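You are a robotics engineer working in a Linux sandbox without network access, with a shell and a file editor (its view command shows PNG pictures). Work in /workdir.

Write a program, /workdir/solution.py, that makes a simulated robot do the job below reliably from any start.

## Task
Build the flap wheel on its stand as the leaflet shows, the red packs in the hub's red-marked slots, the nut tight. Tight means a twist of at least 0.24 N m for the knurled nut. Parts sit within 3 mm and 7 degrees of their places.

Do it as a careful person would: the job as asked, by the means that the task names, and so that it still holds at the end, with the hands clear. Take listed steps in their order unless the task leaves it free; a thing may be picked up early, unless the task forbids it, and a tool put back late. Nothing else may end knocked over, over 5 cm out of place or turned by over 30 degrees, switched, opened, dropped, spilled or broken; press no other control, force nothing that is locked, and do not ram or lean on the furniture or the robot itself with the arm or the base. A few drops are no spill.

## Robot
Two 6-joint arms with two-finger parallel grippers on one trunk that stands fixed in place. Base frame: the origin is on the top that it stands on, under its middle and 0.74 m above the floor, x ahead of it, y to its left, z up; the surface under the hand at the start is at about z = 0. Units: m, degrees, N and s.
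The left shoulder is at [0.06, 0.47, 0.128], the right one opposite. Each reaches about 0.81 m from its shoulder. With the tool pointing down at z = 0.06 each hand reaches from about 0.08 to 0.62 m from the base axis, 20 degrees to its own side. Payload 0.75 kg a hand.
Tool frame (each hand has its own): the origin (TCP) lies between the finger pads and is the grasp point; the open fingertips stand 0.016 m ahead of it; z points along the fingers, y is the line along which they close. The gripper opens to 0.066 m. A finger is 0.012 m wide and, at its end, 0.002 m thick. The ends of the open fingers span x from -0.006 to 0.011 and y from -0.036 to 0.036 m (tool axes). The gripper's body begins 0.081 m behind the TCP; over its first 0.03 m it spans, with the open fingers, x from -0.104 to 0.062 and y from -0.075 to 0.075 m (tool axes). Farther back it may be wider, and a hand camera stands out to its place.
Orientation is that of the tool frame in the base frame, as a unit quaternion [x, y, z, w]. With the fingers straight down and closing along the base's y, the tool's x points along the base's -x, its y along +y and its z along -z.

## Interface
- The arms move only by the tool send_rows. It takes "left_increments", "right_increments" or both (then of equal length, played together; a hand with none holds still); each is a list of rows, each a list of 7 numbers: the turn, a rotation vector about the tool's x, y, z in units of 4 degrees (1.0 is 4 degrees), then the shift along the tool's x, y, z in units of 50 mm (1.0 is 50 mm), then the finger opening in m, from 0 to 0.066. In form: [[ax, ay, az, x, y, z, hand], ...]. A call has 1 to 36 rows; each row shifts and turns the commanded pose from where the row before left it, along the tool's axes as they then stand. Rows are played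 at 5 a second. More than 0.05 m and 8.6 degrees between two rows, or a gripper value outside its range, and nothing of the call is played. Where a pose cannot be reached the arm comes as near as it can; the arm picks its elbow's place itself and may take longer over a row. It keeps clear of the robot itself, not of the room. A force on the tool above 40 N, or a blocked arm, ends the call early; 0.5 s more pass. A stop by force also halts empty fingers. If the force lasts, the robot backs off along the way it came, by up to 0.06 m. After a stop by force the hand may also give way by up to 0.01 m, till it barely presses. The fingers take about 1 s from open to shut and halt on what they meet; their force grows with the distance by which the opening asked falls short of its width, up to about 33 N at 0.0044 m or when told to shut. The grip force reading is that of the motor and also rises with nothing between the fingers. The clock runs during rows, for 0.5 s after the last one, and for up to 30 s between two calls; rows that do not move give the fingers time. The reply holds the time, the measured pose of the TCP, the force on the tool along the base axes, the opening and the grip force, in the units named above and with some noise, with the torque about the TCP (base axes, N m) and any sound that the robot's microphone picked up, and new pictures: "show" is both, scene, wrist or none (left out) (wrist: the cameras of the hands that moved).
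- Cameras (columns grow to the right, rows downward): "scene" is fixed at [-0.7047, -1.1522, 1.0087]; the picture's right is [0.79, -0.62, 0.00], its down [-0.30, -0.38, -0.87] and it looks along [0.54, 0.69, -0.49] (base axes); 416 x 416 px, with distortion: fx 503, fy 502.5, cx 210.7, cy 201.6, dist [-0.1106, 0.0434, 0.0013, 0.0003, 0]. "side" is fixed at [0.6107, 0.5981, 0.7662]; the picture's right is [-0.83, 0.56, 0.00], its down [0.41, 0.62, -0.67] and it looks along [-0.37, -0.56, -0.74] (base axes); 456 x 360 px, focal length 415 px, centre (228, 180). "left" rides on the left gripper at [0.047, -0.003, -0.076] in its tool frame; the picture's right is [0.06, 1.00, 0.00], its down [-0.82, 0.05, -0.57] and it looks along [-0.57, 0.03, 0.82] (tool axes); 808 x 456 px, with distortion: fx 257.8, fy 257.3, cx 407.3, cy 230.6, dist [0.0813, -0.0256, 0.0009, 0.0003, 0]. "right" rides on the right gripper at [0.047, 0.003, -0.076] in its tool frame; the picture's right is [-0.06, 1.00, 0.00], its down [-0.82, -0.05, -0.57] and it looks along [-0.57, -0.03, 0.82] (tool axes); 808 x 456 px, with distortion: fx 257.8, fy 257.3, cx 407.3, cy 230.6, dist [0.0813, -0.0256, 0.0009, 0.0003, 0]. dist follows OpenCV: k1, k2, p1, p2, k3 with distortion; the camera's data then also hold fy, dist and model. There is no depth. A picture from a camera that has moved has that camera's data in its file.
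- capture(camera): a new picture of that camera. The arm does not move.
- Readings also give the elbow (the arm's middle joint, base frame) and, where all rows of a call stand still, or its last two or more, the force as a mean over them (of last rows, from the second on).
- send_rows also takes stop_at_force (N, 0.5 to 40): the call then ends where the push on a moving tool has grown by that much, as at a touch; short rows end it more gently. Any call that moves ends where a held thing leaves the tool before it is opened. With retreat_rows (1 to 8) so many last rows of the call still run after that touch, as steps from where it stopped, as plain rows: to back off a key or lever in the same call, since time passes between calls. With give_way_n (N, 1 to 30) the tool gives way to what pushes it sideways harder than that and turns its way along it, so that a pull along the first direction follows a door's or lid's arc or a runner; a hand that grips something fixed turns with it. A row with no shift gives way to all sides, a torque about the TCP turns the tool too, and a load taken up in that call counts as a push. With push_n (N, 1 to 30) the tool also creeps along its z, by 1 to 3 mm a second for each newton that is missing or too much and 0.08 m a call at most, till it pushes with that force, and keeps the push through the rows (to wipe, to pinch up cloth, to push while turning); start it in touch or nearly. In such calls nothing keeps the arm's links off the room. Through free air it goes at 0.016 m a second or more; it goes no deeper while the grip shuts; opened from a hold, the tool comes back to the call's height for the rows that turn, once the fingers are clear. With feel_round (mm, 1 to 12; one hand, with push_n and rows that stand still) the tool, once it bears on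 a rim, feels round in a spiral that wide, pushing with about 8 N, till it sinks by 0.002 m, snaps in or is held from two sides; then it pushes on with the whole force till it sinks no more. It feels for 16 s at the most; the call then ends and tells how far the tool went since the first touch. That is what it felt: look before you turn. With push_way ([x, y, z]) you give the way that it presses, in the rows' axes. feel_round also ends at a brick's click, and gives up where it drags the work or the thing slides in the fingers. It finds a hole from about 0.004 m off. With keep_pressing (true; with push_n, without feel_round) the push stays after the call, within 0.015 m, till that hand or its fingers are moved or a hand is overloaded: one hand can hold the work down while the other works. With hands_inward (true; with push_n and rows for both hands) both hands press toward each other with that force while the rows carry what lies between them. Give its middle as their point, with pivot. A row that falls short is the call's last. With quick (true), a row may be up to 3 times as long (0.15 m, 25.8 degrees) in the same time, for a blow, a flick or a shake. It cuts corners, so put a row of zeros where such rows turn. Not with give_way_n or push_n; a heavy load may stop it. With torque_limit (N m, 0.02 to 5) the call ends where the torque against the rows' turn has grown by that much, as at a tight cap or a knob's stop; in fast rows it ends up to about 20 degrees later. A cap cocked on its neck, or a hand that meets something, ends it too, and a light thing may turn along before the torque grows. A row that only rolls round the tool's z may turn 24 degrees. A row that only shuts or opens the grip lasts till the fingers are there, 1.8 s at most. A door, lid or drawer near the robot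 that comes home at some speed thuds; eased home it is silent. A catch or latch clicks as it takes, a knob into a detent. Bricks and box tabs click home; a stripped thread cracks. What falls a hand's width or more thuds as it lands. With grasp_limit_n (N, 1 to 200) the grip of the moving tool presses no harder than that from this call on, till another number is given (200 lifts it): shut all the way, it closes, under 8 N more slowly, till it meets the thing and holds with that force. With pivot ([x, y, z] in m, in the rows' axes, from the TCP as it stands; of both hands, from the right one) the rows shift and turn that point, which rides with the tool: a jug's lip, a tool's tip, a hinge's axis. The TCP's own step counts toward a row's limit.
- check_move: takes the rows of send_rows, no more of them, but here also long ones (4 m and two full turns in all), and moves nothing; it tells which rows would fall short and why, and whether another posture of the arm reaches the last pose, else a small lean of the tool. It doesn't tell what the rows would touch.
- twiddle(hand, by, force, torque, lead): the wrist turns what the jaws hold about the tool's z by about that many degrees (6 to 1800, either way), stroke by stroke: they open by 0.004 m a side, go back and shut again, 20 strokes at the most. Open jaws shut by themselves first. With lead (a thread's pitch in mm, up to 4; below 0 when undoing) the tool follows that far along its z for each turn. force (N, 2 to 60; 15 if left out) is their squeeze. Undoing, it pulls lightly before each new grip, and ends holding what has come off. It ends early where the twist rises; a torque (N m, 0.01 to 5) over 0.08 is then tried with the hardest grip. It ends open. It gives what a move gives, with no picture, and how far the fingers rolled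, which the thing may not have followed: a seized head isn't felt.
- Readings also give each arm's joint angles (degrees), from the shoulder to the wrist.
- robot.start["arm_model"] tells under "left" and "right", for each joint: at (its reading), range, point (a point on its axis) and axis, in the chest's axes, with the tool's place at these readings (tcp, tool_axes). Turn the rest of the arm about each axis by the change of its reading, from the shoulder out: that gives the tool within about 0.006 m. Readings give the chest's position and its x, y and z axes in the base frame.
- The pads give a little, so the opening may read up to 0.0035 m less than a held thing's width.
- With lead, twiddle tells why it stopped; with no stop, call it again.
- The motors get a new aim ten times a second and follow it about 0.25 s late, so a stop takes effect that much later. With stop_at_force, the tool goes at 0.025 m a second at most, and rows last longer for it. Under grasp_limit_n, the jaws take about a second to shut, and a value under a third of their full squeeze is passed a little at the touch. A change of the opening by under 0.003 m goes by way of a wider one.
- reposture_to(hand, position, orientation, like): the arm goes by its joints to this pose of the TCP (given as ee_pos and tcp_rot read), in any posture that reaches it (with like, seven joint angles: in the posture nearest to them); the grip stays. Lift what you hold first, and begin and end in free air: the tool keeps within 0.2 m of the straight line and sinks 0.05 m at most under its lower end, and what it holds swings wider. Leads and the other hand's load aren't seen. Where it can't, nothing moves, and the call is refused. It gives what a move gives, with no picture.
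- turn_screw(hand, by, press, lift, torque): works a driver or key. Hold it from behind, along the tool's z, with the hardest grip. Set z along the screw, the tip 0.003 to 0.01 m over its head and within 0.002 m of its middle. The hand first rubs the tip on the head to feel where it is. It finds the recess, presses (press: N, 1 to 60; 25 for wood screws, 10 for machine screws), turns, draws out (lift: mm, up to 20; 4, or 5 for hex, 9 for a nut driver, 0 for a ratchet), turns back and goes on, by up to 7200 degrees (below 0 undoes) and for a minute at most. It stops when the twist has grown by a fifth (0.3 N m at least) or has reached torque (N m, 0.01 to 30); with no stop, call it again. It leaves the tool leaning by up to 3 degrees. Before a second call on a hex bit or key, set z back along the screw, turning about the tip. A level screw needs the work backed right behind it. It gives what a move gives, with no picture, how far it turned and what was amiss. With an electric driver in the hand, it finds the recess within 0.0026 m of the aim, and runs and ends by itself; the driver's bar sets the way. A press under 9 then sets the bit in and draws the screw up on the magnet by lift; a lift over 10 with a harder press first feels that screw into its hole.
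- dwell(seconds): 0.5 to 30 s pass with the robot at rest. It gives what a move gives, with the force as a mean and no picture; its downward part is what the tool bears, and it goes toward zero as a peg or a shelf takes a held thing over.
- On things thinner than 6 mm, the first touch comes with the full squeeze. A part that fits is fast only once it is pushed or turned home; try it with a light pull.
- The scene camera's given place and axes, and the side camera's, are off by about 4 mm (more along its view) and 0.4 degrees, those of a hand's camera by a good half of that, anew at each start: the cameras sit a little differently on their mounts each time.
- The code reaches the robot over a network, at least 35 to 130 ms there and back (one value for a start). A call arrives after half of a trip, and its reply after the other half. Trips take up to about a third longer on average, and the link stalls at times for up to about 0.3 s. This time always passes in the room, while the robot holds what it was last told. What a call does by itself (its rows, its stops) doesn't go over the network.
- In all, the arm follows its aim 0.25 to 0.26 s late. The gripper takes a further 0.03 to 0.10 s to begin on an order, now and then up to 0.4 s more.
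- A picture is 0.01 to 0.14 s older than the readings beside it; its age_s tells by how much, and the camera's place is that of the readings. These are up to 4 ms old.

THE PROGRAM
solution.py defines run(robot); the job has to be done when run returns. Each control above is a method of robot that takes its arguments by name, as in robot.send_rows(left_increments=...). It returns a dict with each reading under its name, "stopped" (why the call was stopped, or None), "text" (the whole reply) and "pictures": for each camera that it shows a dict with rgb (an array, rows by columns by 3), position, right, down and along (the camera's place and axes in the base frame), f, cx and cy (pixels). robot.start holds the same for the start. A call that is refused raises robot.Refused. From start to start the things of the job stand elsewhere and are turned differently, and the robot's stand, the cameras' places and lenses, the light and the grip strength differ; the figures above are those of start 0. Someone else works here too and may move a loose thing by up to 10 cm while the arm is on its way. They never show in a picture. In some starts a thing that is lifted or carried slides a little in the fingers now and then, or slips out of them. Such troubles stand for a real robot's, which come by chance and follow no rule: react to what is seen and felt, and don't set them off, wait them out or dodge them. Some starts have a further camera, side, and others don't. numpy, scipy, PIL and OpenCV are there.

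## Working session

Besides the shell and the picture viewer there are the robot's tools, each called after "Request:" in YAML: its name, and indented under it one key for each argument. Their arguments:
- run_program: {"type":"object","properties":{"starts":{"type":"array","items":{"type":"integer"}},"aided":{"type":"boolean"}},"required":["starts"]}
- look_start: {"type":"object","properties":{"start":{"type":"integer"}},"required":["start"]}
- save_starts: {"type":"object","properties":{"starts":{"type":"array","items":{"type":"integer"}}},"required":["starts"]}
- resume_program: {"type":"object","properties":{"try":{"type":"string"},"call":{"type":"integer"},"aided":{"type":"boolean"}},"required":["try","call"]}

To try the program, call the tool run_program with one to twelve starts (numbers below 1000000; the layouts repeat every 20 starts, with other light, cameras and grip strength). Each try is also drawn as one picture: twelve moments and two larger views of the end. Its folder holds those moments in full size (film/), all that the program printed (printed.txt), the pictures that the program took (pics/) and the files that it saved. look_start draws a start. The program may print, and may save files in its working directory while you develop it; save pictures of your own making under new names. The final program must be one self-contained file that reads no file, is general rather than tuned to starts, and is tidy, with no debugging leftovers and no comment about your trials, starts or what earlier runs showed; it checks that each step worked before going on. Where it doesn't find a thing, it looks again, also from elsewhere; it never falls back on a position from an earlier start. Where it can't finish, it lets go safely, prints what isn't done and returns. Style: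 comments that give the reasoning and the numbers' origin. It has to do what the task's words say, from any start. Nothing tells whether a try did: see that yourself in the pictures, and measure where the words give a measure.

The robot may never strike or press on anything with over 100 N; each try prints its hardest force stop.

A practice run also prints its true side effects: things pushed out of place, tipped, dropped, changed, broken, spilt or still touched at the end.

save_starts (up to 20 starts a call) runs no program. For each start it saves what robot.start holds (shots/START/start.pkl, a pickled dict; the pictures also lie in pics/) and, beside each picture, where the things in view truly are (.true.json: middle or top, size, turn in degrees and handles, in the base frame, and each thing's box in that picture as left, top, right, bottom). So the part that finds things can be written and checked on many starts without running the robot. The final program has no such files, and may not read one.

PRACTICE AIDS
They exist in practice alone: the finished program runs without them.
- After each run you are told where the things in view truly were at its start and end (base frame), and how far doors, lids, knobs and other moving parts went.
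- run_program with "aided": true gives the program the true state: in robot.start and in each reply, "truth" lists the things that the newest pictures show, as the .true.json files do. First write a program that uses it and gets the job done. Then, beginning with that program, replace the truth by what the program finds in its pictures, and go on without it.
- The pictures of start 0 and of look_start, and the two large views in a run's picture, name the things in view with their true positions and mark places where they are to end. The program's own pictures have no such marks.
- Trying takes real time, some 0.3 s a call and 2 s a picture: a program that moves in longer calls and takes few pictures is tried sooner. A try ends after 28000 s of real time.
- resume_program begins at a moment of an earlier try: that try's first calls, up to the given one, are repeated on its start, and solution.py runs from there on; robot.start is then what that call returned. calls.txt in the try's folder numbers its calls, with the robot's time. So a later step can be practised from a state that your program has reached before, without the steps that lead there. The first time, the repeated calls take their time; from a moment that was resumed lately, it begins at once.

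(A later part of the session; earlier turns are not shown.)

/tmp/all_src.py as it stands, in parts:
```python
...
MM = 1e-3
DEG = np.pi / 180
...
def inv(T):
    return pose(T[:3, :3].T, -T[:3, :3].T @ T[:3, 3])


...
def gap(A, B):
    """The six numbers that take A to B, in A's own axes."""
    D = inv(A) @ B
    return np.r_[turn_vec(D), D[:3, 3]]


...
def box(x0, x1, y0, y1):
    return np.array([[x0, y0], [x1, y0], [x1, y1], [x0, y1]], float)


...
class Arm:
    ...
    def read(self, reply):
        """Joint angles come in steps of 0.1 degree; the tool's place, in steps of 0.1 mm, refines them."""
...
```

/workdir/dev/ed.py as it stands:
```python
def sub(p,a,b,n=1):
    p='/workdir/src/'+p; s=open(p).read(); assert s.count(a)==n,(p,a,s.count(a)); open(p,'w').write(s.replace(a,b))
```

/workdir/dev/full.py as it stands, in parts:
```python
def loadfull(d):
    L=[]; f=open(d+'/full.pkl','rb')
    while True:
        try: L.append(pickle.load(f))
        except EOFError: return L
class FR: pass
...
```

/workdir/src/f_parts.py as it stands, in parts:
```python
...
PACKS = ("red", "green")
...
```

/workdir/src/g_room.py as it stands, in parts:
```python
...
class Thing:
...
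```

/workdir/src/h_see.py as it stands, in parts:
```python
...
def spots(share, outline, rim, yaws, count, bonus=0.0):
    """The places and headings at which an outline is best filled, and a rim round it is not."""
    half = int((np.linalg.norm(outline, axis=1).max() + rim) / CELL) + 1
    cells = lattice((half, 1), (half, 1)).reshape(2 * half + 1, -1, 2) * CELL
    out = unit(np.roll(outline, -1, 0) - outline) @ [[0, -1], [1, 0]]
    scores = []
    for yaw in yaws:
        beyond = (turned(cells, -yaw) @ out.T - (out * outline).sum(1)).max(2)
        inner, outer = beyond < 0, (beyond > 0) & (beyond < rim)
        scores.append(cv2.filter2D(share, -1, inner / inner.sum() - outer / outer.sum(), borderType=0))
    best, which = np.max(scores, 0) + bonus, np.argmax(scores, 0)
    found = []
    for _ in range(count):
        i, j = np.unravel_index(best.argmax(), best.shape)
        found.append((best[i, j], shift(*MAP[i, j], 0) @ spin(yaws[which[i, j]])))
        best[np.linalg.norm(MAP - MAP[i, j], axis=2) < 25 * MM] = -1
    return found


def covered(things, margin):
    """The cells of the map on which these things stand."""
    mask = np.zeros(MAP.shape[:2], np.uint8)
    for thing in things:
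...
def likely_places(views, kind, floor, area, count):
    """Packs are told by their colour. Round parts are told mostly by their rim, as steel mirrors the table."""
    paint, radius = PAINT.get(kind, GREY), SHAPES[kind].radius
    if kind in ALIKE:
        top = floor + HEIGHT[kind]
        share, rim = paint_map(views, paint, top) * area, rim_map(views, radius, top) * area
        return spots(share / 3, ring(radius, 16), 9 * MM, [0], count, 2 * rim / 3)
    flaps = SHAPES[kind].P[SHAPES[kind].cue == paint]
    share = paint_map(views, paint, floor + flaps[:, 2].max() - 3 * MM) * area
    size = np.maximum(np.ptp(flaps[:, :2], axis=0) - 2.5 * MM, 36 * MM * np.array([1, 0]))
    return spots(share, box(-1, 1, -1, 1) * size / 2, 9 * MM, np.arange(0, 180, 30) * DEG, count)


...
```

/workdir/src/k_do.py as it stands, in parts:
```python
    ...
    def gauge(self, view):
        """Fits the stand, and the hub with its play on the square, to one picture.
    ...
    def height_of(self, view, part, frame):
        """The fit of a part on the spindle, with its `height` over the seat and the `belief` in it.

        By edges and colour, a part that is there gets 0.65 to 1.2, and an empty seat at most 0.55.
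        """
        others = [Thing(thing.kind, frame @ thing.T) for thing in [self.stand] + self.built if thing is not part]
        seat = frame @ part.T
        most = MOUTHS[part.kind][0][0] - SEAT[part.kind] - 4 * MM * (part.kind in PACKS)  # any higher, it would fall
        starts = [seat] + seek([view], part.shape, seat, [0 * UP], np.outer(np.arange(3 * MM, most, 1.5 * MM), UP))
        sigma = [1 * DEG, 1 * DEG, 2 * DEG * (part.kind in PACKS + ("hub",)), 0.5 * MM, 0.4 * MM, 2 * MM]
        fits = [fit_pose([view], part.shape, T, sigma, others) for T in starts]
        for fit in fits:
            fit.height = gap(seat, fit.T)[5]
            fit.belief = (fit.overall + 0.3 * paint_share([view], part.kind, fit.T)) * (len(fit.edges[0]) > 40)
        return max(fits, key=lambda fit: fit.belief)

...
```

```bash
cd /workdir && cat > /tmp/e2.py <<'EOF'
exec(open('/workdir/dev/ed.py').read())
sub('h_see.py','''    size = np.maximum(np.ptp(flaps[:, :2], axis=0) - 2.5 * MM, 36 * MM * np.array([1, 0]))
    return spots(share, box(-1, 1, -1, 1) * size / 2, 9 * MM, np.arange(0, 180, 30) * DEG, count)
''','''    outline = box(-1, 1, -1, 1) * (np.ptp(flaps[:, :2], axis=0) / 2 - 1 * MM)
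    return spots(share, outline, 9 * MM, np.arange(0, 180, 30) * DEG, count)
''')
sub('k_do.py','''        found = []
        for view in views:
            gauged = self.gauge(view)
            frame = gauged.hub if part.kind in PACKS else gauged.local
            found += [(self.height_of(view, Thing(part.kind, seat), frame), frame, seat) for seat in seats]
        fit, frame, seat = max(found, key=lambda way: way[0].belief)
        if fit.belief < 0.6:
            return False
        self.lost.remove(part)
        part.T = inv(frame) @ fit.T
''','''        frames, found = [fit.hub if part.kind in PACKS else fit.local for fit in map(self.gauge, views)], []
        for seat in seats:
            fits = [self.height_of(view, Thing(part.kind, seat), frame) for view, frame in zip(views, frames)]
            best = max(fits, key=lambda fit: fit.belief)
            agreed = [fit.belief * (abs(fit.height - best.height) < 4 * MM) for fit in fits if fit.belief]
            found.append((np.median(agreed or [0]), best, seat))
        belief, fit, seat = max(found, key=lambda way: way[0])
        if belief < 0.6:
            return False
        self.lost.remove(part)
        part.T = fit.mapped
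''')
sub('k_do.py','''            fit.height = gap(seat, fit.T)[5]
''','''            fit.height, fit.mapped = gap(seat, fit.T)[5], inv(frame) @ fit.T
''')
sub('k_do.py','''"""The fit of a part on the spindle, with its `height` over the seat and the `belief` in it.''','''"""The fit of a part on the spindle: its `height` over the seat, its `mapped` pose and the `belief` in it.''')
EOF
python3 /tmp/e2.py; cat dev/replay.py; sed -n 1,400p runs/027_start11/notes.txt | grep "PICK\|STAGED" | cut -c1-100; python3 - <<'EOF'
exec(open('/workdir/dev/full.py').read().split('class FR')[0]); import pickle
L=loadfull('/workdir/runs/027_start11'); seen={}
for n,name,k,r in L:
    t=r.get('truth')
    if t:
        t=t['things'] if isinstance(t,dict) else t
        for x in t:
            if 'red' in x['name']:
                key=(tuple(round(v,2) for v in x.get('centre',[])),x.get('tilt'))
                if seen.get(x['name'])!=key and x['centre'][2]<.04: print(n,x['name'],x['centre'],x.get('size'),x.get('yaw'),x.get('tilt'))
                seen[x['name']]=key
EOF
```

```text
exec(open('/workdir/dev/pv.py').read())
exec('NAME='+open('/workdir/dev/shapes0.py').read().split('NAME=')[1].split('def fingers')[0])
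import time
class Replay:
    class Refused(Exception): pass
    def __init__(s,d):
        s.L=loadfull(d); s.k=0; s.start=dict(s.L[0][3]); s.start['pictures']={h:s.pic(d+'/pics/000_%s.png'%h) for h in HANDS}
        s.files=sorted(f for f in glob.glob(d+'/pics/*.png') if not os.path.basename(f).startswith('000'))
    def pic(s,f):
        p=json.load(open(f[:-4]+'.json')); p['rgb']=cv2.imread(f)[...,::-1]; return p
    def next(s,name,k):
        s.k+=1; n,nm,kk,r=s.L[s.k]; assert nm==name and set(kk)==set(k),(n,nm,name); r=dict(r)
        if k.get('show') or name=='capture': f=s.files.pop(0); r['pictures']={f[:-4].split('_')[-1]:s.pic(f)}
        return r
    def send_rows(s,**k): return s.next('send_rows',k)
    def capture(s,**k): return s.next('capture',k)
[22] PICK left flange [34.08 5.36] pitch 0
[38] PICK right hub [32.91 -7.43] pitch 0
[52] PICK left hub [13.55 -5.93] pitch 0
[74] PICK left red [12.23 23.50] pitch 4
[86] PICK left red [32.67 36.14] pitch 4
[95] STAGED red row 5 way 353 z 47 r 237
[100] PICK left red [26.21 7.30] pitch 12
[105] PICK left red [32.81 36.65] pitch 4
[133] PICK left red [18.48 30.14] pitch 4
[140] STAGED red row 17 way 373 z 46 r 54
[166] PICK left fallen red [36.86 6.67] pitch 36
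[173] STAGED fallen red row 23 way 369 z 43 r 264
[200] PICK left red [20.22 9.13] pitch 4
[224] PICK left red [6.85 32.94] pitch 20
[233] STAGED red row 12 way 439 z 46 r 230
0 red flap pack [0.186, 0.301, 0.018] [0.057, 0.015, 0.035] 58.0 0
0 red flap pack [0.123, 0.235, 0.018] [0.057, 0.015, 0.035] -22.0 0
0 red flap pack [0.329, 0.359, 0.018] [0.057, 0.015, 0.035] -122.0 0
0 red flap pack [0.07, 0.33, 0.018] [0.057, 0.015, 0.035] 44.0 0
1 red flap pack [0.186, 0.301, 0.018] [0.057, 0.015, 0.035] 58.0 0
1 red flap pack [0.123, 0.235, 0.018] [0.057, 0.015, 0.035] -22.0 0
1 red flap pack [0.329, 0.359, 0.018] [0.057, 0.015, 0.035] -122.0 0
1 red flap pack [0.07, 0.33, 0.018] [0.057, 0.015, 0.035] 44.0 0
2 red flap pack [0.186, 0.301, 0.018] [0.057, 0.015, 0.035] 58.0 0
2 red flap pack [0.123, 0.235, 0.018] [0.057, 0.015, 0.035] -22.0 0
2 red flap pack [0.329, 0.359, 0.018] [0.057, 0.015, 0.035] -122.0 0
2 red flap pack [0.07, 0.33, 0.018] [0.057, 0.015, 0.035] 44.0 0
3 red flap pack [0.186, 0.301, 0.018] [0.057, 0.015, 0.035] 58.0 0
3 red flap pack [0.123, 0.235, 0.018] [0.057, 0.015, 0.035] -22.0 0
3 red flap pack [0.329, 0.359, 0.018] [0.057, 0.015, 0.035] -122.0 0
3 red flap pack [0.07, 0.33, 0.018] [0.057, 0.015, 0.035] 44.0 0
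4 red flap pack [0.186, 0.301, 0.018] [0.057, 0.015, 0.035] 58.0 0
4 red flap pack [0.123, 0.235, 0.018] [0.057, 0.015, 0.035] -22.0 0
4 red flap pack [0.329, 0.359, 0.018] [0.057, 0.015, 0.035] -122.0 0
4 red flap pack [0.07, 0.33, 0.018] [0.057, 0.015, 0.035] 44.0 0
5 red flap pack [0.186, 0.301, 0.018] [0.057, 0.015, 0.035] 58.0 0
5 red flap pack [0.123, 0.235, 0.018] [0.057, 0.015, 0.035] -22.0 0
5 red flap pack [0.329, 0.359, 0.018] [0.057, 0.015, 0.035] -122.0 0
5 red flap pack [0.07, 0.33, 0.018] [0.057, 0.015, 0.035] 44.0 0
6 red flap pack [0.186, 0.301, 0.018] [0.057, 0.015, 0.035] 58.0 0
6 red flap pack [0.123, 0.235, 0.018] [0.057, 0.015, 0.035] -22.0 0
6 red flap pack [0.329, 0.359, 0.018] [0.057, 0.015, 0.035] -122.0 0
6 red flap pack [0.07, 0.33, 0.018] [0.057, 0.015, 0.035] 44.0 0
7 red flap pack [0.186, 0.301, 0.018] [0.057, 0.015, 0.035] 58.0 0
7 red flap pack [0.123, 0.235, 0.018] [0.057, 0.015, 0.035] -22.0 0
7 red flap pack [0.329, 0.359, 0.018] [0.057, 0.015, 0.035] -122.0 0
7 red flap pack [0.07, 0.33, 0.018] [0.057, 0.015, 0.035] 44.0 0
8 red flap pack [0.186, 0.301, 0.018] [0.057, 0.015, 0.035] 58.0 0
8 red flap pack [0.123, 0.235, 0.018] [0.057, 0.015, 0.035] -22.0 0
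8 red flap pack [0.329, 0.359, 0.018] [0.057, 0.015, 0.035] -122.0 0
8 red flap pack [0.07, 0.33, 0.018] [0.057, 0.015, 0.035] 44.0 0
9 red flap pack [0.186, 0.301, 0.018] [0.057, 0.015, 0.035] 58.0 0
9 red flap pack [0.123, 0.235, 0.018] [0.057, 0.015, 0.035] -22.0 0
9 red flap pack [0.329, 0.359, 0.018] [0.057, 0.015, 0.035] -122.0 0
9 red flap pack [0.07, 0.33, 0.018] [0.057, 0.015, 0.035] 44.0 0
10 red flap pack [0.186, 0.301, 0.018] [0.057, 0.015, 0.035] 58.0 0
10 red flap pack [0.123, 0.235, 0.018] [0.057, 0.015, 0.035] -22.0 0
10 red flap pack [0.329, 0.359, 0.018] [0.057, 0.015, 0.035] -122.0 0
10 red flap pack [0.07, 0.33, 0.018] [0.057, 0.015, 0.035] 44.0 0
11 red flap pack [0.186, 0.301, 0.018] [0.057, 0.015, 0.035] 58.0 0
11 red flap pack [0.123, 0.235, 0.018] [0.057, 0.015, 0.035] -22.0 0
11 red flap pack [0.329, 0.359, 0.018] [0.057, 0.015, 0.035] -122.0 0
11 red flap pack [0.07, 0.33, 0.018] [0.057, 0.015, 0.035] 44.0 0
12 red flap pack [0.186, 0.301, 0.018] [0.057, 0.015, 0.035] 58.0 0
12 red flap pack [0.123, 0.235, 0.018] [0.057, 0.015, 0.035] -22.0 0
12 red flap pack [0.329, 0.359, 0.018] [0.057, 0.015, 0.035] -122.0 0
12 red flap pack [0.07, 0.33, 0.018] [0.057, 0.015, 0.035] 44.0 0
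13 red flap pack [0.186, 0.301, 0.018] [0.057, 0.015, 0.035] 58.0 0
13 red flap pack [0.123, 0.235, 0.018] [0.057, 0.015, 0.035] -22.0 0
13 red flap pack [0.329, 0.359, 0.018] [0.057, 0.015, 0.035] -122.0 0
13 red flap pack [0.07, 0.33, 0.018] [0.057, 0.015, 0.035] 44.0 0
14 red flap pack [0.186, 0.301, 0.018] [0.057, 0.015, 0.035] 58.0 0
14 red flap pack [0.123, 0.235, 0.018] [0.057, 0.015, 0.035] -22.0 0
14 red flap pack [0.329, 0.359, 0.018] [0.057, 0.015, 0.035] -122.0 0
14 red flap pack [0.07, 0.33, 0.018] [0.057, 0.015, 0.035] 44.0 0
15 red flap pack [0.186, 0.301, 0.018] [0.057, 0.015, 0.035] 58.0 0
15 red flap pack [0.123, 0.235, 0.018] [0.057, 0.015, 0.035] -22.0 0
15 red flap pack [0.329, 0.359, 0.018] [0.057, 0.015, 0.035] -122.0 0
15 red flap pack [0.07, 0.33, 0.018] [0.057, 0.015, 0.035] 44.0 0
16 red flap pack [0.186, 0.301, 0.018] [0.057, 0.015, 0.035] 58.0 0
16 red flap pack [0.123, 0.235, 0.018] [0.057, 0.015, 0.035] -22.0 0
16 red flap pack [0.329, 0.359, 0.018] [0.057, 0.015, 0.035] -122.0 0
16 red flap pack [0.07, 0.33, 0.018] [0.057, 0.015, 0.035] 44.0 0
17 red flap pack [0.186, 0.301, 0.018] [0.057, 0.015, 0.035] 58.0 0
17 red flap pack [0.123, 0.235, 0.018] [0.057, 0.015, 0.035] -22.0 0
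17 red flap pack [0.329, 0.359, 0.018] [0.057, 0.015, 0.035] -122.0 0
17 red flap pack [0.07, 0.33, 0.018] [0.057, 0.015, 0.035] 44.0 0
18 red flap pack [0.186, 0.301, 0.018] [0.057, 0.015, 0.035] 58.0 0
18 red flap pack [0.123, 0.235, 0.018] [0.057, 0.015, 0.035] -22.0 0
18 red flap pack [0.329, 0.359, 0.018] [0.057, 0.015, 0.035] -122.0 0
18 red flap pack [0.07, 0.33, 0.018] [0.057, 0.015, 0.035] 44.0 0
19 red flap pack [0.186, 0.301, 0.018] [0.057, 0.015, 0.035] 58.0 0
19 red flap pack [0.123, 0.235, 0.018] [0.057, 0.015, 0.035] -22.0 0
19 red flap pack [0.329, 0.359, 0.018] [0.057, 0.015, 0.035] -122.0 0
19 red flap pack [0.07, 0.33, 0.018] [0.057, 0.015, 0.035] 44.0 0
20 red flap pack [0.186, 0.301, 0.018] [0.057, 0.015, 0.035] 58.0 0
20 red flap pack [0.123, 0.235, 0.018] [0.057, 0.015, 0.035] -22.0 0
20 red flap pack [0.329, 0.359, 0.018] [0.057, 0.015, 0.035] -122.0 0
20 red flap pack [0.07, 0.33, 0.018] [0.057, 0.015, 0.035] 44.0 0
21 red flap pack [0.186, 0.301, 0.018] [0.057, 0.015, 0.035] 58.0 0
21 red flap pack [0.123, 0.235, 0.018] [0.057, 0.015, 0.035] -22.0 0
21 red flap pack [0.329, 0.359, 0.018] [0.057, 0.015, 0.035] -122.0 0
21 red flap pack [0.07, 0.33, 0.018] [0.057, 0.015, 0.035] 44.0 0
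22 red flap pack [0.186, 0.301, 0.018] [0.057, 0.015, 0.035] 58.0 0
22 red flap pack [0.123, 0.235, 0.018] [0.057, 0.015, 0.035] -22.0 0
22 red flap pack [0.329, 0.359, 0.018] [0.057, 0.015, 0.035] -122.0 0
22 red flap pack [0.07, 0.33, 0.018] [0.057, 0.015, 0.035] 44.0 0
23 red flap pack [0.186, 0.301, 0.018] [0.057, 0.015, 0.035] 58.0 0
23 red flap pack [0.123, 0.235, 0.018] [0.057, 0.015, 0.035] -22.0 0
23 red flap pack [0.329, 0.359, 0.018] [0.057, 0.015, 0.035] -122.0 0
23 red flap pack [0.07, 0.33, 0.018] [0.057, 0.015, 0.035] 44.0 0
24 red flap pack [0.186, 0.301, 0.018] [0.057, 0.015, 0.035] 58.0 0
24 red flap pack [0.123, 0.235, 0.018] [0.057, 0.015, 0.035] -22.0 0
24 red flap pack [0.329, 0.359, 0.018] [0.057, 0.015, 0.035] -122.0 0
24 red flap pack [0.07, 0.33, 0.018] [0.057, 0.015, 0.035] 44.0 0
25 red flap pack [0.186, 0.301, 0.018] [0.057, 0.015, 0.035] 58.0 0
25 red flap pack [0.123, 0.235, 0.018] [0.057, 0.015, 0.035] -22.0 0
25 red flap pack [0.329, 0.359, 0.018] [0.057, 0.015, 0.035] -122.0 0
25 red flap pack [0.07, 0.33, 0.018] [0.057, 0.015, 0.035] 44.0 0
26 red flap pack [0.186, 0.301, 0.018] [0.057, 0.015, 0.035] 58.0 0
26 red flap pack [0.123, 0.235, 0.018] [0.057, 0.015, 0.035] -22.0 0
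26 red flap pack [0.329, 0.359, 0.018] [0.057, 0.015, 0.035] -122.0 0
26 red flap pack [0.07, 0.33, 0.018] [0.057, 0.015, 0.035] 44.0 0
27 red flap pack [0.186, 0.301, 0.018] [0.057, 0.015, 0.035] 58.0 0
27 red flap pack [0.123, 0.235, 0.018] [0.057, 0.015, 0.035] -22.0 0
27 red flap pack [0.329, 0.359, 0.018] [0.057, 0.015, 0.035] -122.0 0
27 red flap pack [0.07, 0.33, 0.018] [0.057, 0.015, 0.035] 44.0 0
28 red flap pack [0.186, 0.301, 0.018] [0.057, 0.015, 0.035] 58.0 0
28 red flap pack [0.123, 0.235, 0.018] [0.057, 0.015, 0.035] -22.0 0
28 red flap pack [0.329, 0.359, 0.018] [0.057, 0.015, 0.035] -122.0 0
28 red flap pack [0.07, 0.33, 0.018] [0.057, 0.015, 0.035] 44.0 0
29 red flap pack [0.186, 0.301, 0.018] [0.057, 0.015, 0.035] 58.0 0
29 red flap pack [0.123, 0.235, 0.018] [0.057, 0.015, 0.035] -22.0 0
29 red flap pack [0.329, 0.359, 0.018] [0.057, 0.015, 0.035] -122.0 0
29 red flap pack [0.07, 0.33, 0.018] [0.057, 0.015, 0.035] 44.0 0
30 red flap pack [0.186, 0.301, 0.018] [0.057, 0.015, 0.035] 58.0 0
30 red flap pack [0.123, 0.235, 0.018] [0.057, 0.015, 0.035] -22.0 0
30 red flap pack [0.329, 0.359, 0.018] [0.057, 0.015, 0.035] -122.0 0
30 red flap pack [0.07, 0.33, 0.018] [0.057, 0.015, 0.035] 44.0 0
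31 red flap pack [0.186, 0.301, 0.018] [0.057, 0.015, 0.035] 58.0 0
31 red flap pack [0.123, 0.235, 0.018] [0.057, 0.015, 0.035] -22.0 0
31 red flap pack [0.329, 0.359, 0.018] [0.057, 0.015, 0.035] -122.0 0
31 red flap pack [0.07, 0.33, 0.018] [0.057, 0.015, 0.035] 44.0 0
32 red flap pack [0.186, 0.301, 0.018] [0.057, 0.015, 0.035] 58.0 0
32 red flap pack [0.123, 0.235, 0.018] [0.057, 0.015, 0.035] -22.0 0
32 red flap pack [0.329, 0.359, 0.018] [0.057, 0.015, 0.035] -122.0 0
32 red flap pack [0.07, 0.33, 0.018] [0.057, 0.015, 0.035] 44.0 0
33 red flap pack [0.186, 0.301, 0.018] [0.057, 0.015, 0.035] 58.0 0
33 red flap pack [0.123, 0.235, 0.018] [0.057, 0.015, 0.035] -22.0 0
33 red flap pack [0.329, 0.359, 0.018] [0.057, 0.015, 0.035] -122.0 0
33 red flap pack [0.07, 0.33, 0.018] [0.057, 0.015, 0.035] 44.0 0
34 red flap pack [0.186, 0.301, 0.018] [0.057, 0.015, 0.035] 58.0 0
34 red flap pack [0.123, 0.235, 0.018] [0.057, 0.015, 0.035] -22.0 0
34 red flap pack [0.329, 0.359, 0.018] [0.057, 0.015, 0.035] -122.0 0
34 red flap pack [0.07, 0.33, 0.018] [0.057, 0.015, 0.035] 44.0 0
35 red flap pack [0.186, 0.301, 0.018] [0.057, 0.015, 0.035] 58.0 0
35 red flap pack [0.123, 0.235, 0.018] [0.057, 0.015, 0.035] -22.0 0
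35 red flap pack [0.329, 0.359, 0.018] [0.057, 0.015, 0.035] -122.0 0
35 red flap pack [0.07, 0.33, 0.018] [0.057, 0.015, 0.035] 44.0 0
36 red flap pack [0.186, 0.301, 0.018] [0.057, 0.015, 0.035] 58.0 0
36 red flap pack [0.123, 0.235, 0.018] [0.057, 0.015, 0.035] -22.0 0
36 red flap pack [0.329, 0.359, 0.018] [0.057, 0.015, 0.035] -122.0 0
36 red flap pack [0.07, 0.33, 0.018] [0.057, 0.015, 0.035] 44.0 0
37 red flap pack [0.186, 0.301, 0.018] [0.057, 0.015, 0.035] 58.0 0
37 red flap pack [0.123, 0.235, 0.018] [0.057, 0.015, 0.035] -22.0 0
37 red flap pack [0.329, 0.359, 0.018] [0.057, 0.015, 0.035] -122.0 0
37 red flap pack [0.07, 0.33, 0.018] [0.057, 0.015, 0.035] 44.0 0
38 red flap pack [0.186, 0.301, 0.018] [0.057, 0.015, 0.035] 58.0 0
38 red flap pack [0.123, 0.235, 0.018] [0.057, 0.015, 0.035] -22.0 0
38 red flap pack [0.329, 0.359, 0.018] [0.057, 0.015, 0.035] -122.0 0
38 red flap pack [0.07, 0.33, 0.018] [0.057, 0.015, 0.035] 44.0 0
39 red flap pack [0.186, 0.301, 0.018] [0.057, 0.015, 0.035] 58.0 0
39 red flap pack [0.123, 0.235, 0.018] [0.057, 0.015, 0.035] -22.0 0
39 red flap pack [0.329, 0.359, 0.018] [0.057, 0.015, 0.035] -122.0 0
39 red flap pack [0.07, 0.33, 0.018] [0.057, 0.015, 0.035] 44.0 0
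40 red flap pack [0.186, 0.301, 0.018] [0.057, 0.015, 0.035] 58.0 0
40 red flap pack [0.123, 0.235, 0.018] [0.057, 0.015, 0.035] -22.0 0
40 red flap pack [0.329, 0.359, 0.018] [0.057, 0.015, 0.035] -122.0 0
40 red flap pack [0.07, 0.33, 0.018] [0.057, 0.015, 0.035] 44.0 0
41 red flap pack [0.186, 0.301, 0.018] [0.057, 0.015, 0.035] 58.0 0
41 red flap pack [0.123, 0.235, 0.018] [0.057, 0.015, 0.035] -22.0 0
41 red flap pack [0.329, 0.359, 0.018] [0.057, 0.015, 0.035] -122.0 0
41 red flap pack [0.07, 0.33, 0.018] [0.057, 0.015, 0.035] 44.0 0
42 red flap pack [0.186, 0.301, 0.018] [0.057, 0.015, 0.035] 58.0 0
42 red flap pack [0.123, 0.235, 0.018] [0.057, 0.015, 0.035] -22.0 0
42 red flap pack [0.329, 0.359, 0.018] [0.057, 0.015, 0.035] -122.0 0
42 red flap pack [0.07, 0.33, 0.018] [0.057, 0.015, 0.035] 44.0 0
43 red flap pack [0.186, 0.301, 0.018] [0.057, 0.015, 0.035] 58.0 0
43 red flap pack [0.123, 0.235, 0.018] [0.057, 0.015, 0.035] -22.0 0
43 red flap pack [0.329, 0.359, 0.018] [0.057, 0.015, 0.035] -122.0 0
43 red flap pack [0.07, 0.33, 0.018] [0.057, 0.015, 0.035] 44.0 0
44 red flap pack [0.186, 0.301, 0.018] [0.057, 0.015, 0.035] 58.0 0
44 red flap pack [0.123, 0.235, 0.018] [0.057, 0.015, 0.035] -22.0 0
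44 red flap pack [0.329, 0.359, 0.018] [0.057, 0.015, 0.035] -122.0 0
44 red flap pack [0.07, 0.33, 0.018] [0.057, 0.015, 0.035] 44.0 0
45 red flap pack [0.186, 0.301, 0.018] [0.057, 0.015, 0.035] 58.0 0
45 red flap pack [0.123, 0.235, 0.018] [0.057, 0.015, 0.035] -22.0 0
45 red flap pack [0.329, 0.359, 0.018] [0.057, 0.015, 0.035] -122.0 0
45 red flap pack [0.07, 0.33, 0.018] [0.057, 0.015, 0.035] 44.0 0
46 red flap pack [0.186, 0.301, 0.018] [0.057, 0.015, 0.035] 58.0 0
46 red flap pack [0.123, 0.235, 0.018] [0.057, 0.015, 0.035] -22.0 0
46 red flap pack [0.329, 0.359, 0.018] [0.057, 0.015, 0.035] -122.0 0
46 red flap pack [0.07, 0.33, 0.018] [0.057, 0.015, 0.035] 44.0 0
47 red flap pack [0.186, 0.301, 0.018] [0.057, 0.015, 0.035] 58.0 0
47 red flap pack [0.123, 0.235, 0.018] [0.057, 0.015, 0.035] -22.0 0
47 red flap pack [0.329, 0.359, 0.018] [0.057, 0.015, 0.035] -122.0 0
47 red flap pack [0.07, 0.33, 0.018] [0.057, 0.015, 0.035] 44.0 0
48 red flap pack [0.186, 0.301, 0.018] [0.057, 0.015, 0.035] 58.0 0
48 red flap pack [0.123, 0.235, 0.018] [0.057, 0.015, 0.035] -22.0 0
48 red flap pack [0.329, 0.359, 0.018] [0.057, 0.015, 0.035] -122.0 0
48 red flap pack [0.07, 0.33, 0.018] [0.057, 0.015, 0.035] 44.0 0
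49 red flap pack [0.186, 0.301, 0.018] [0.057, 0.015, 0.035] 58.0 0
49 red flap pack [0.123, 0.235, 0.018] [0.057, 0.015, 0.035] -22.0 0
< truncated lines 230-763 >
...15, 0.035] -23.0 90
218 red flap pack [0.07, 0.33, 0.018] [0.057, 0.015, 0.035] 44.0 0
219 red flap pack [0.497, 0.299, 0.028] [0.057, 0.015, 0.035] 124.0 90
219 red flap pack [0.325, 0.353, 0.028] [0.057, 0.015, 0.035] -23.0 90
219 red flap pack [0.07, 0.33, 0.018] [0.057, 0.015, 0.035] 44.0 0
220 red flap pack [0.497, 0.299, 0.028] [0.057, 0.015, 0.035] 124.0 90
220 red flap pack [0.325, 0.353, 0.028] [0.057, 0.015, 0.035] -23.0 90
220 red flap pack [0.07, 0.33, 0.018] [0.057, 0.015, 0.035] 44.0 0
221 red flap pack [0.497, 0.299, 0.028] [0.057, 0.015, 0.035] 124.0 90
221 red flap pack [0.325, 0.353, 0.028] [0.057, 0.015, 0.035] -23.0 90
221 red flap pack [0.07, 0.33, 0.018] [0.057, 0.015, 0.035] 44.0 0
222 red flap pack [0.497, 0.299, 0.028] [0.057, 0.015, 0.035] 124.0 90
222 red flap pack [0.325, 0.353, 0.028] [0.057, 0.015, 0.035] -23.0 90
222 red flap pack [0.07, 0.33, 0.018] [0.057, 0.015, 0.035] 44.0 0
223 red flap pack [0.497, 0.299, 0.028] [0.057, 0.015, 0.035] 124.0 90
223 red flap pack [0.325, 0.353, 0.028] [0.057, 0.015, 0.035] -23.0 90
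223 red flap pack [0.07, 0.33, 0.018] [0.057, 0.015, 0.035] 44.0 0
224 red flap pack [0.497, 0.299, 0.028] [0.057, 0.015, 0.035] 124.0 90
224 red flap pack [0.325, 0.353, 0.028] [0.057, 0.015, 0.035] -23.0 90
224 red flap pack [0.07, 0.33, 0.018] [0.057, 0.015, 0.035] 44.0 0
225 red flap pack [0.497, 0.299, 0.028] [0.057, 0.015, 0.035] 124.0 90
225 red flap pack [0.325, 0.353, 0.028] [0.057, 0.015, 0.035] -23.0 90
225 red flap pack [0.07, 0.33, 0.018] [0.057, 0.015, 0.035] 44.0 0
226 red flap pack [0.497, 0.299, 0.028] [0.057, 0.015, 0.035] 124.0 90
226 red flap pack [0.325, 0.353, 0.028] [0.057, 0.015, 0.035] -23.0 90
226 red flap pack [0.07, 0.33, 0.018] [0.057, 0.015, 0.035] 44.0 0
227 red flap pack [0.497, 0.299, 0.028] [0.057, 0.015, 0.035] 124.0 90
227 red flap pack [0.325, 0.353, 0.028] [0.057, 0.015, 0.035] -23.0 90
227 red flap pack [0.07, 0.33, 0.018] [0.057, 0.015, 0.035] 44.0 0
228 red flap pack [0.497, 0.299, 0.028] [0.057, 0.015, 0.035] 124.0 90
228 red flap pack [0.325, 0.353, 0.028] [0.057, 0.015, 0.035] -23.0 90
228 red flap pack [0.07, 0.33, 0.018] [0.057, 0.015, 0.035] 44.0 0
229 red flap pack [0.497, 0.299, 0.028] [0.057, 0.015, 0.035] 124.0 90
229 red flap pack [0.325, 0.353, 0.028] [0.057, 0.015, 0.035] -23.0 90
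229 red flap pack [0.07, 0.33, 0.018] [0.057, 0.015, 0.035] 44.0 0
230 red flap pack [0.497, 0.299, 0.028] [0.057, 0.015, 0.035] 124.0 90
230 red flap pack [0.325, 0.353, 0.028] [0.057, 0.015, 0.035] -23.0 90
230 red flap pack [0.071, 0.33, 0.018] [0.057, 0.015, 0.035] 44.0 0
231 red flap pack [0.497, 0.299, 0.028] [0.057, 0.015, 0.035] 124.0 90
231 red flap pack [0.325, 0.353, 0.028] [0.057, 0.015, 0.035] -23.0 90
232 red flap pack [0.497, 0.299, 0.028] [0.057, 0.015, 0.035] 124.0 90
232 red flap pack [0.325, 0.353, 0.028] [0.057, 0.015, 0.035] -23.0 90
232 red flap pack [0.297, 0.254, 0.026] [0.057, 0.015, 0.035] 37.0 0
233 red flap pack [0.497, 0.299, 0.028] [0.057, 0.015, 0.035] 124.0 90
233 red flap pack [0.325, 0.353, 0.028] [0.057, 0.015, 0.035] -23.0 90
233 red flap pack [0.297, 0.254, 0.026] [0.057, 0.015, 0.035] 37.0 0
234 red flap pack [0.497, 0.299, 0.028] [0.057, 0.015, 0.035] 124.0 90
234 red flap pack [0.325, 0.353, 0.028] [0.057, 0.015, 0.035] -23.0 90
234 red flap pack [0.297, 0.254, 0.026] [0.057, 0.015, 0.035] 37.0 0
235 red flap pack [0.497, 0.299, 0.028] [0.057, 0.015, 0.035] 124.0 90
235 red flap pack [0.325, 0.353, 0.028] [0.057, 0.015, 0.035] -23.0 90
235 red flap pack [0.297, 0.254, 0.026] [0.057, 0.015, 0.035] 37.0 0
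236 red flap pack [0.497, 0.299, 0.028] [0.057, 0.015, 0.035] 124.0 90
236 red flap pack [0.325, 0.353, 0.028] [0.057, 0.015, 0.035] -23.0 90
236 red flap pack [0.297, 0.254, 0.026] [0.057, 0.015, 0.035] 37.0 0
237 red flap pack [0.497, 0.299, 0.028] [0.057, 0.015, 0.035] 124.0 90
237 red flap pack [0.325, 0.353, 0.028] [0.057, 0.015, 0.035] -23.0 90
237 red flap pack [0.297, 0.254, 0.026] [0.057, 0.015, 0.035] 37.0 0
238 red flap pack [0.497, 0.299, 0.028] [0.057, 0.015, 0.035] 124.0 90
238 red flap pack [0.325, 0.353, 0.028] [0.057, 0.015, 0.035] -23.0 90
238 red flap pack [0.297, 0.254, 0.026] [0.057, 0.015, 0.035] 37.0 0
239 red flap pack [0.497, 0.299, 0.028] [0.057, 0.015, 0.035] 124.0 90
239 red flap pack [0.325, 0.353, 0.028] [0.057, 0.015, 0.035] -23.0 90
239 red flap pack [0.297, 0.254, 0.026] [0.057, 0.015, 0.035] 37.0 0
240 red flap pack [0.497, 0.299, 0.028] [0.057, 0.015, 0.035] 124.0 90
240 red flap pack [0.325, 0.353, 0.028] [0.057, 0.015, 0.035] -23.0 90
240 red flap pack [0.297, 0.254, 0.026] [0.057, 0.015, 0.035] 37.0 0
241 red flap pack [0.497, 0.299, 0.028] [0.057, 0.015, 0.035] 124.0 90
241 red flap pack [0.325, 0.353, 0.028] [0.057, 0.015, 0.035] -23.0 90
241 red flap pack [0.297, 0.254, 0.026] [0.057, 0.015, 0.035] 37.0 0
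242 red flap pack [0.497, 0.299, 0.028] [0.057, 0.015, 0.035] 124.0 90
242 red flap pack [0.325, 0.353, 0.028] [0.057, 0.015, 0.035] -23.0 90
242 red flap pack [0.297, 0.254, 0.026] [0.057, 0.015, 0.035] 37.0 0
243 red flap pack [0.497, 0.299, 0.028] [0.057, 0.015, 0.035] 124.0 90
243 red flap pack [0.325, 0.353, 0.028] [0.057, 0.015, 0.035] -23.0 90
243 red flap pack [0.297, 0.254, 0.026] [0.057, 0.015, 0.035] 37.0 0
244 red flap pack [0.497, 0.299, 0.028] [0.057, 0.015, 0.035] 124.0 90
244 red flap pack [0.325, 0.353, 0.028] [0.057, 0.015, 0.035] -23.0 90
244 red flap pack [0.297, 0.254, 0.026] [0.057, 0.015, 0.035] 37.0 0
245 red flap pack [0.497, 0.299, 0.028] [0.057, 0.015, 0.035] 124.0 90
245 red flap pack [0.325, 0.353, 0.028] [0.057, 0.015, 0.035] -23.0 90
245 red flap pack [0.297, 0.254, 0.026] [0.057, 0.015, 0.035] 37.0 0
246 red flap pack [0.497, 0.299, 0.028] [0.057, 0.015, 0.035] 124.0 90
246 red flap pack [0.325, 0.353, 0.028] [0.057, 0.015, 0.035] -23.0 90
246 red flap pack [0.297, 0.254, 0.026] [0.057, 0.015, 0.035] 37.0 0
247 red flap pack [0.497, 0.299, 0.028] [0.057, 0.015, 0.035] 124.0 90
247 red flap pack [0.325, 0.353, 0.028] [0.057, 0.015, 0.035] -23.0 90
247 red flap pack [0.297, 0.254, 0.026] [0.057, 0.015, 0.035] 37.0 0
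248 red flap pack [0.497, 0.299, 0.028] [0.057, 0.015, 0.035] 124.0 90
248 red flap pack [0.325, 0.353, 0.028] [0.057, 0.015, 0.035] -23.0 90
248 red flap pack [0.297, 0.254, 0.026] [0.057, 0.015, 0.035] 37.0 0
249 red flap pack [0.497, 0.299, 0.028] [0.057, 0.015, 0.035] 124.0 90
249 red flap pack [0.325, 0.353, 0.028] [0.057, 0.015, 0.035] -23.0 90
249 red flap pack [0.297, 0.254, 0.026] [0.057, 0.015, 0.035] 37.0 0
250 red flap pack [0.497, 0.299, 0.028] [0.057, 0.015, 0.035] 124.0 90
250 red flap pack [0.325, 0.353, 0.028] [0.057, 0.015, 0.035] -23.0 90
250 red flap pack [0.297, 0.254, 0.026] [0.057, 0.015, 0.035] 37.0 0
251 red flap pack [0.497, 0.299, 0.028] [0.057, 0.015, 0.035] 124.0 90
251 red flap pack [0.325, 0.353, 0.028] [0.057, 0.015, 0.035] -23.0 90
251 red flap pack [0.297, 0.254, 0.026] [0.057, 0.015, 0.035] 37.0 0
252 red flap pack [0.497, 0.299, 0.028] [0.057, 0.015, 0.035] 124.0 90
252 red flap pack [0.325, 0.353, 0.028] [0.057, 0.015, 0.035] -23.0 90
252 red flap pack [0.297, 0.254, 0.026] [0.057, 0.015, 0.035] 37.0 0
253 red flap pack [0.497, 0.299, 0.028] [0.057, 0.015, 0.035] 124.0 90
253 red flap pack [0.325, 0.353, 0.028] [0.057, 0.015, 0.035] -23.0 90
253 red flap pack [0.297, 0.254, 0.026] [0.057, 0.015, 0.035] 37.0 0
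254 red flap pack [0.497, 0.299, 0.028] [0.057, 0.015, 0.035] 124.0 90
254 red flap pack [0.325, 0.353, 0.028] [0.057, 0.015, 0.035] -23.0 90
254 red flap pack [0.297, 0.254, 0.026] [0.057, 0.015, 0.035] 37.0 0
255 red flap pack [0.497, 0.299, 0.028] [0.057, 0.015, 0.035] 124.0 90
255 red flap pack [0.325, 0.353, 0.028] [0.057, 0.015, 0.035] -23.0 90
255 red flap pack [0.297, 0.254, 0.026] [0.057, 0.015, 0.035] 37.0 0
256 red flap pack [0.497, 0.299, 0.028] [0.057, 0.015, 0.035] 124.0 90
256 red flap pack [0.325, 0.353, 0.028] [0.057, 0.015, 0.035] -23.0 90
256 red flap pack [0.297, 0.254, 0.026] [0.057, 0.015, 0.035] 37.0 0
257 red flap pack [0.497, 0.299, 0.028] [0.057, 0.015, 0.035] 124.0 90
257 red flap pack [0.325, 0.353, 0.028] [0.057, 0.015, 0.035] -23.0 90
257 red flap pack [0.297, 0.254, 0.026] [0.057, 0.015, 0.035] 37.0 0
258 red flap pack [0.497, 0.299, 0.028] [0.057, 0.015, 0.035] 124.0 90
258 red flap pack [0.325, 0.353, 0.028] [0.057, 0.015, 0.035] -23.0 90
258 red flap pack [0.297, 0.254, 0.026] [0.057, 0.015, 0.035] 37.0 0
259 red flap pack [0.497, 0.299, 0.028] [0.057, 0.015, 0.035] 124.0 90
259 red flap pack [0.325, 0.353, 0.028] [0.057, 0.015, 0.035] -23.0 90
259 red flap pack [0.297, 0.254, 0.026] [0.057, 0.015, 0.035] 37.0 0
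260 red flap pack [0.497, 0.299, 0.028] [0.057, 0.015, 0.035] 124.0 90
260 red flap pack [0.325, 0.353, 0.028] [0.057, 0.015, 0.035] -23.0 90
260 red flap pack [0.297, 0.254, 0.026] [0.057, 0.015, 0.035] 37.0 0
261 red flap pack [0.497, 0.299, 0.028] [0.057, 0.015, 0.035] 124.0 90
261 red flap pack [0.325, 0.353, 0.028] [0.057, 0.015, 0.035] -23.0 90
261 red flap pack [0.297, 0.254, 0.026] [0.057, 0.015, 0.035] 37.0 0
262 red flap pack [0.497, 0.299, 0.028] [0.057, 0.015, 0.035] 124.0 90
262 red flap pack [0.325, 0.353, 0.028] [0.057, 0.015, 0.035] -23.0 90
262 red flap pack [0.297, 0.254, 0.026] [0.057, 0.015, 0.035] 37.0 0
263 red flap pack [0.497, 0.299, 0.028] [0.057, 0.015, 0.035] 124.0 90
263 red flap pack [0.325, 0.353, 0.028] [0.057, 0.015, 0.035] -23.0 90
263 red flap pack [0.297, 0.254, 0.026] [0.057, 0.015, 0.035] 37.0 0
264 red flap pack [0.497, 0.299, 0.028] [0.057, 0.015, 0.035] 124.0 90
264 red flap pack [0.325, 0.353, 0.028] [0.057, 0.015, 0.035] -23.0 90
264 red flap pack [0.297, 0.254, 0.026] [0.057, 0.015, 0.035] 37.0 0
265 red flap pack [0.497, 0.299, 0.028] [0.057, 0.015, 0.035] 124.0 90
265 red flap pack [0.325, 0.353, 0.028] [0.057, 0.015, 0.035] -23.0 90
265 red flap pack [0.297, 0.254, 0.026] [0.057, 0.015, 0.035] 37.0 0
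266 red flap pack [0.497, 0.299, 0.028] [0.057, 0.015, 0.035] 124.0 90
266 red flap pack [0.325, 0.353, 0.028] [0.057, 0.015, 0.035] -23.0 90
266 red flap pack [0.297, 0.254, 0.026] [0.057, 0.015, 0.035] 37.0 0
267 red flap pack [0.497, 0.299, 0.028] [0.057, 0.015, 0.035] 124.0 90
267 red flap pack [0.325, 0.353, 0.028] [0.057, 0.015, 0.035] -23.0 90
267 red flap pack [0.297, 0.254, 0.026] [0.057, 0.015, 0.035] 37.0 0
268 red flap pack [0.497, 0.299, 0.028] [0.057, 0.015, 0.035] 124.0 90
268 red flap pack [0.325, 0.353, 0.028] [0.057, 0.015, 0.035] -23.0 90
268 red flap pack [0.297, 0.254, 0.026] [0.057, 0.015, 0.035] 37.0 0
269 red flap pack [0.497, 0.299, 0.028] [0.057, 0.015, 0.035] 124.0 90
269 red flap pack [0.325, 0.353, 0.028] [0.057, 0.015, 0.035] -23.0 90
269 red flap pack [0.297, 0.254, 0.026] [0.057, 0.015, 0.035] 37.0 0
270 red flap pack [0.497, 0.299, 0.028] [0.057, 0.015, 0.035] 124.0 90
270 red flap pack [0.325, 0.353, 0.028] [0.057, 0.015, 0.035] -23.0 90
270 red flap pack [0.297, 0.254, 0.026] [0.057, 0.015, 0.035] 37.0 0
271 red flap pack [0.497, 0.299, 0.028] [0.057, 0.015, 0.035] 124.0 90
271 red flap pack [0.325, 0.353, 0.028] [0.057, 0.015, 0.035] -23.0 90
271 red flap pack [0.297, 0.254, 0.026] [0.057, 0.015, 0.035] 37.0 0
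272 red flap pack [0.497, 0.299, 0.028] [0.057, 0.015, 0.035] 124.0 90
272 red flap pack [0.325, 0.353, 0.028] [0.057, 0.015, 0.035] -23.0 90
272 red flap pack [0.297, 0.254, 0.026] [0.057, 0.015, 0.035] 37.0 0
273 red flap pack [0.497, 0.299, 0.028] [0.057, 0.015, 0.035] 124.0 90
273 red flap pack [0.325, 0.353, 0.028] [0.057, 0.015, 0.035] -23.0 90
273 red flap pack [0.297, 0.254, 0.026] [0.057, 0.015, 0.035] 37.0 0
274 red flap pack [0.497, 0.299, 0.028] [0.057, 0.015, 0.035] 124.0 90
274 red flap pack [0.325, 0.353, 0.028] [0.057, 0.015, 0.035] -23.0 90
274 red flap pack [0.297, 0.254, 0.026] [0.057, 0.015, 0.035] 37.0 0
275 red flap pack [0.497, 0.299, 0.028] [0.057, 0.015, 0.035] 124.0 90
275 red flap pack [0.325, 0.353, 0.028] [0.057, 0.015, 0.035] -23.0 90
275 red flap pack [0.297, 0.254, 0.026] [0.057, 0.015, 0.035] 37.0 0
276 red flap pack [0.497, 0.299, 0.028] [0.057, 0.015, 0.035] 124.0 90
276 red flap pack [0.325, 0.353, 0.028] [0.057, 0.015, 0.035] -23.0 90
276 red flap pack [0.297, 0.254, 0.026] [0.057, 0.015, 0.035] 37.0 0
277 red flap pack [0.497, 0.299, 0.028] [0.057, 0.015, 0.035] 124.0 90
277 red flap pack [0.325, 0.353, 0.028] [0.057, 0.015, 0.035] -23.0 90
277 red flap pack [0.297, 0.254, 0.026] [0.057, 0.015, 0.035] 37.0 0
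278 red flap pack [0.497, 0.299, 0.028] [0.057, 0.015, 0.035] 124.0 90
278 red flap pack [0.325, 0.353, 0.028] [0.057, 0.015, 0.035] -23.0 90
278 red flap pack [0.297, 0.254, 0.026] [0.057, 0.015, 0.035] 37.0 0
279 red flap pack [0.497, 0.299, 0.028] [0.057, 0.015, 0.035] 124.0 90
279 red flap pack [0.325, 0.353, 0.028] [0.057, 0.015, 0.035] -23.0 90
279 red flap pack [0.297, 0.254, 0.026] [0.057, 0.015, 0.035] 37.0 0
280 red flap pack [0.497, 0.299, 0.028] [0.057, 0.015, 0.035] 124.0 90
280 red flap pack [0.325, 0.353, 0.028] [0.057, 0.015, 0.035] -23.0 90
280 red flap pack [0.297, 0.254, 0.026] [0.057, 0.015, 0.035] 37.0 0
281 red flap pack [0.497, 0.299, 0.028] [0.057, 0.015, 0.035] 124.0 90
281 red flap pack [0.325, 0.353, 0.028] [0.057, 0.015, 0.035] -23.0 90
281 red flap pack [0.297, 0.254, 0.026] [0.057, 0.015, 0.035] 37.0 0
282 red flap pack [0.497, 0.299, 0.028] [0.057, 0.015, 0.035] 124.0 90
282 red flap pack [0.325, 0.353, 0.028] [0.057, 0.015, 0.035] -23.0 90
282 red flap pack [0.297, 0.254, 0.026] [0.057, 0.015, 0.035] 37.0 0
283 red flap pack [0.497, 0.299, 0.028] [0.057, 0.015, 0.035] 124.0 90
283 red flap pack [0.325, 0.353, 0.028] [0.057, 0.015, 0.035] -23.0 90
283 red flap pack [0.297, 0.254, 0.026] [0.057, 0.015, 0.035] 37.0 0
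284 red flap pack [0.497, 0.299, 0.028] [0.057, 0.015, 0.035] 124.0 90
284 red flap pack [0.325, 0.353, 0.028] [0.057, 0.015, 0.035] -23.0 90
284 red flap pack [0.297, 0.254, 0.026] [0.057, 0.015, 0.035] 37.0 0
285 red flap pack [0.497, 0.299, 0.028] [0.057, 0.015, 0.035] 124.0 90
285 red flap pack [0.325, 0.353, 0.028] [0.057, 0.015, 0.035] -23.0 90
285 red flap pack [0.297, 0.254, 0.026] [0.057, 0.015, 0.035] 37.0 0
286 red flap pack [0.497, 0.299, 0.028] [0.057, 0.015, 0.035] 124.0 90
286 red flap pack [0.325, 0.353, 0.028] [0.057, 0.015, 0.035] -23.0 90
286 red flap pack [0.297, 0.254, 0.026] [0.057, 0.015, 0.035] 37.0 0
287 red flap pack [0.497, 0.299, 0.028] [0.057, 0.015, 0.035] 124.0 90
287 red flap pack [0.325, 0.353, 0.028] [0.057, 0.015, 0.035] -23.0 90
287 red flap pack [0.297, 0.254, 0.026] [0.057, 0.015, 0.035] 37.0 0
288 red flap pack [0.497, 0.299, 0.028] [0.057, 0.015, 0.035] 124.0 90
288 red flap pack [0.325, 0.353, 0.028] [0.057, 0.015, 0.035] -23.0 90
288 red flap pack [0.297, 0.254, 0.026] [0.057, 0.015, 0.035] 37.0 0
289 red flap pack [0.497, 0.299, 0.028] [0.057, 0.015, 0.035] 124.0 90
289 red flap pack [0.325, 0.353, 0.028] [0.057, 0.015, 0.035] -23.0 90
289 red flap pack [0.297, 0.254, 0.026] [0.057, 0.015, 0.035] 37.0 0
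```

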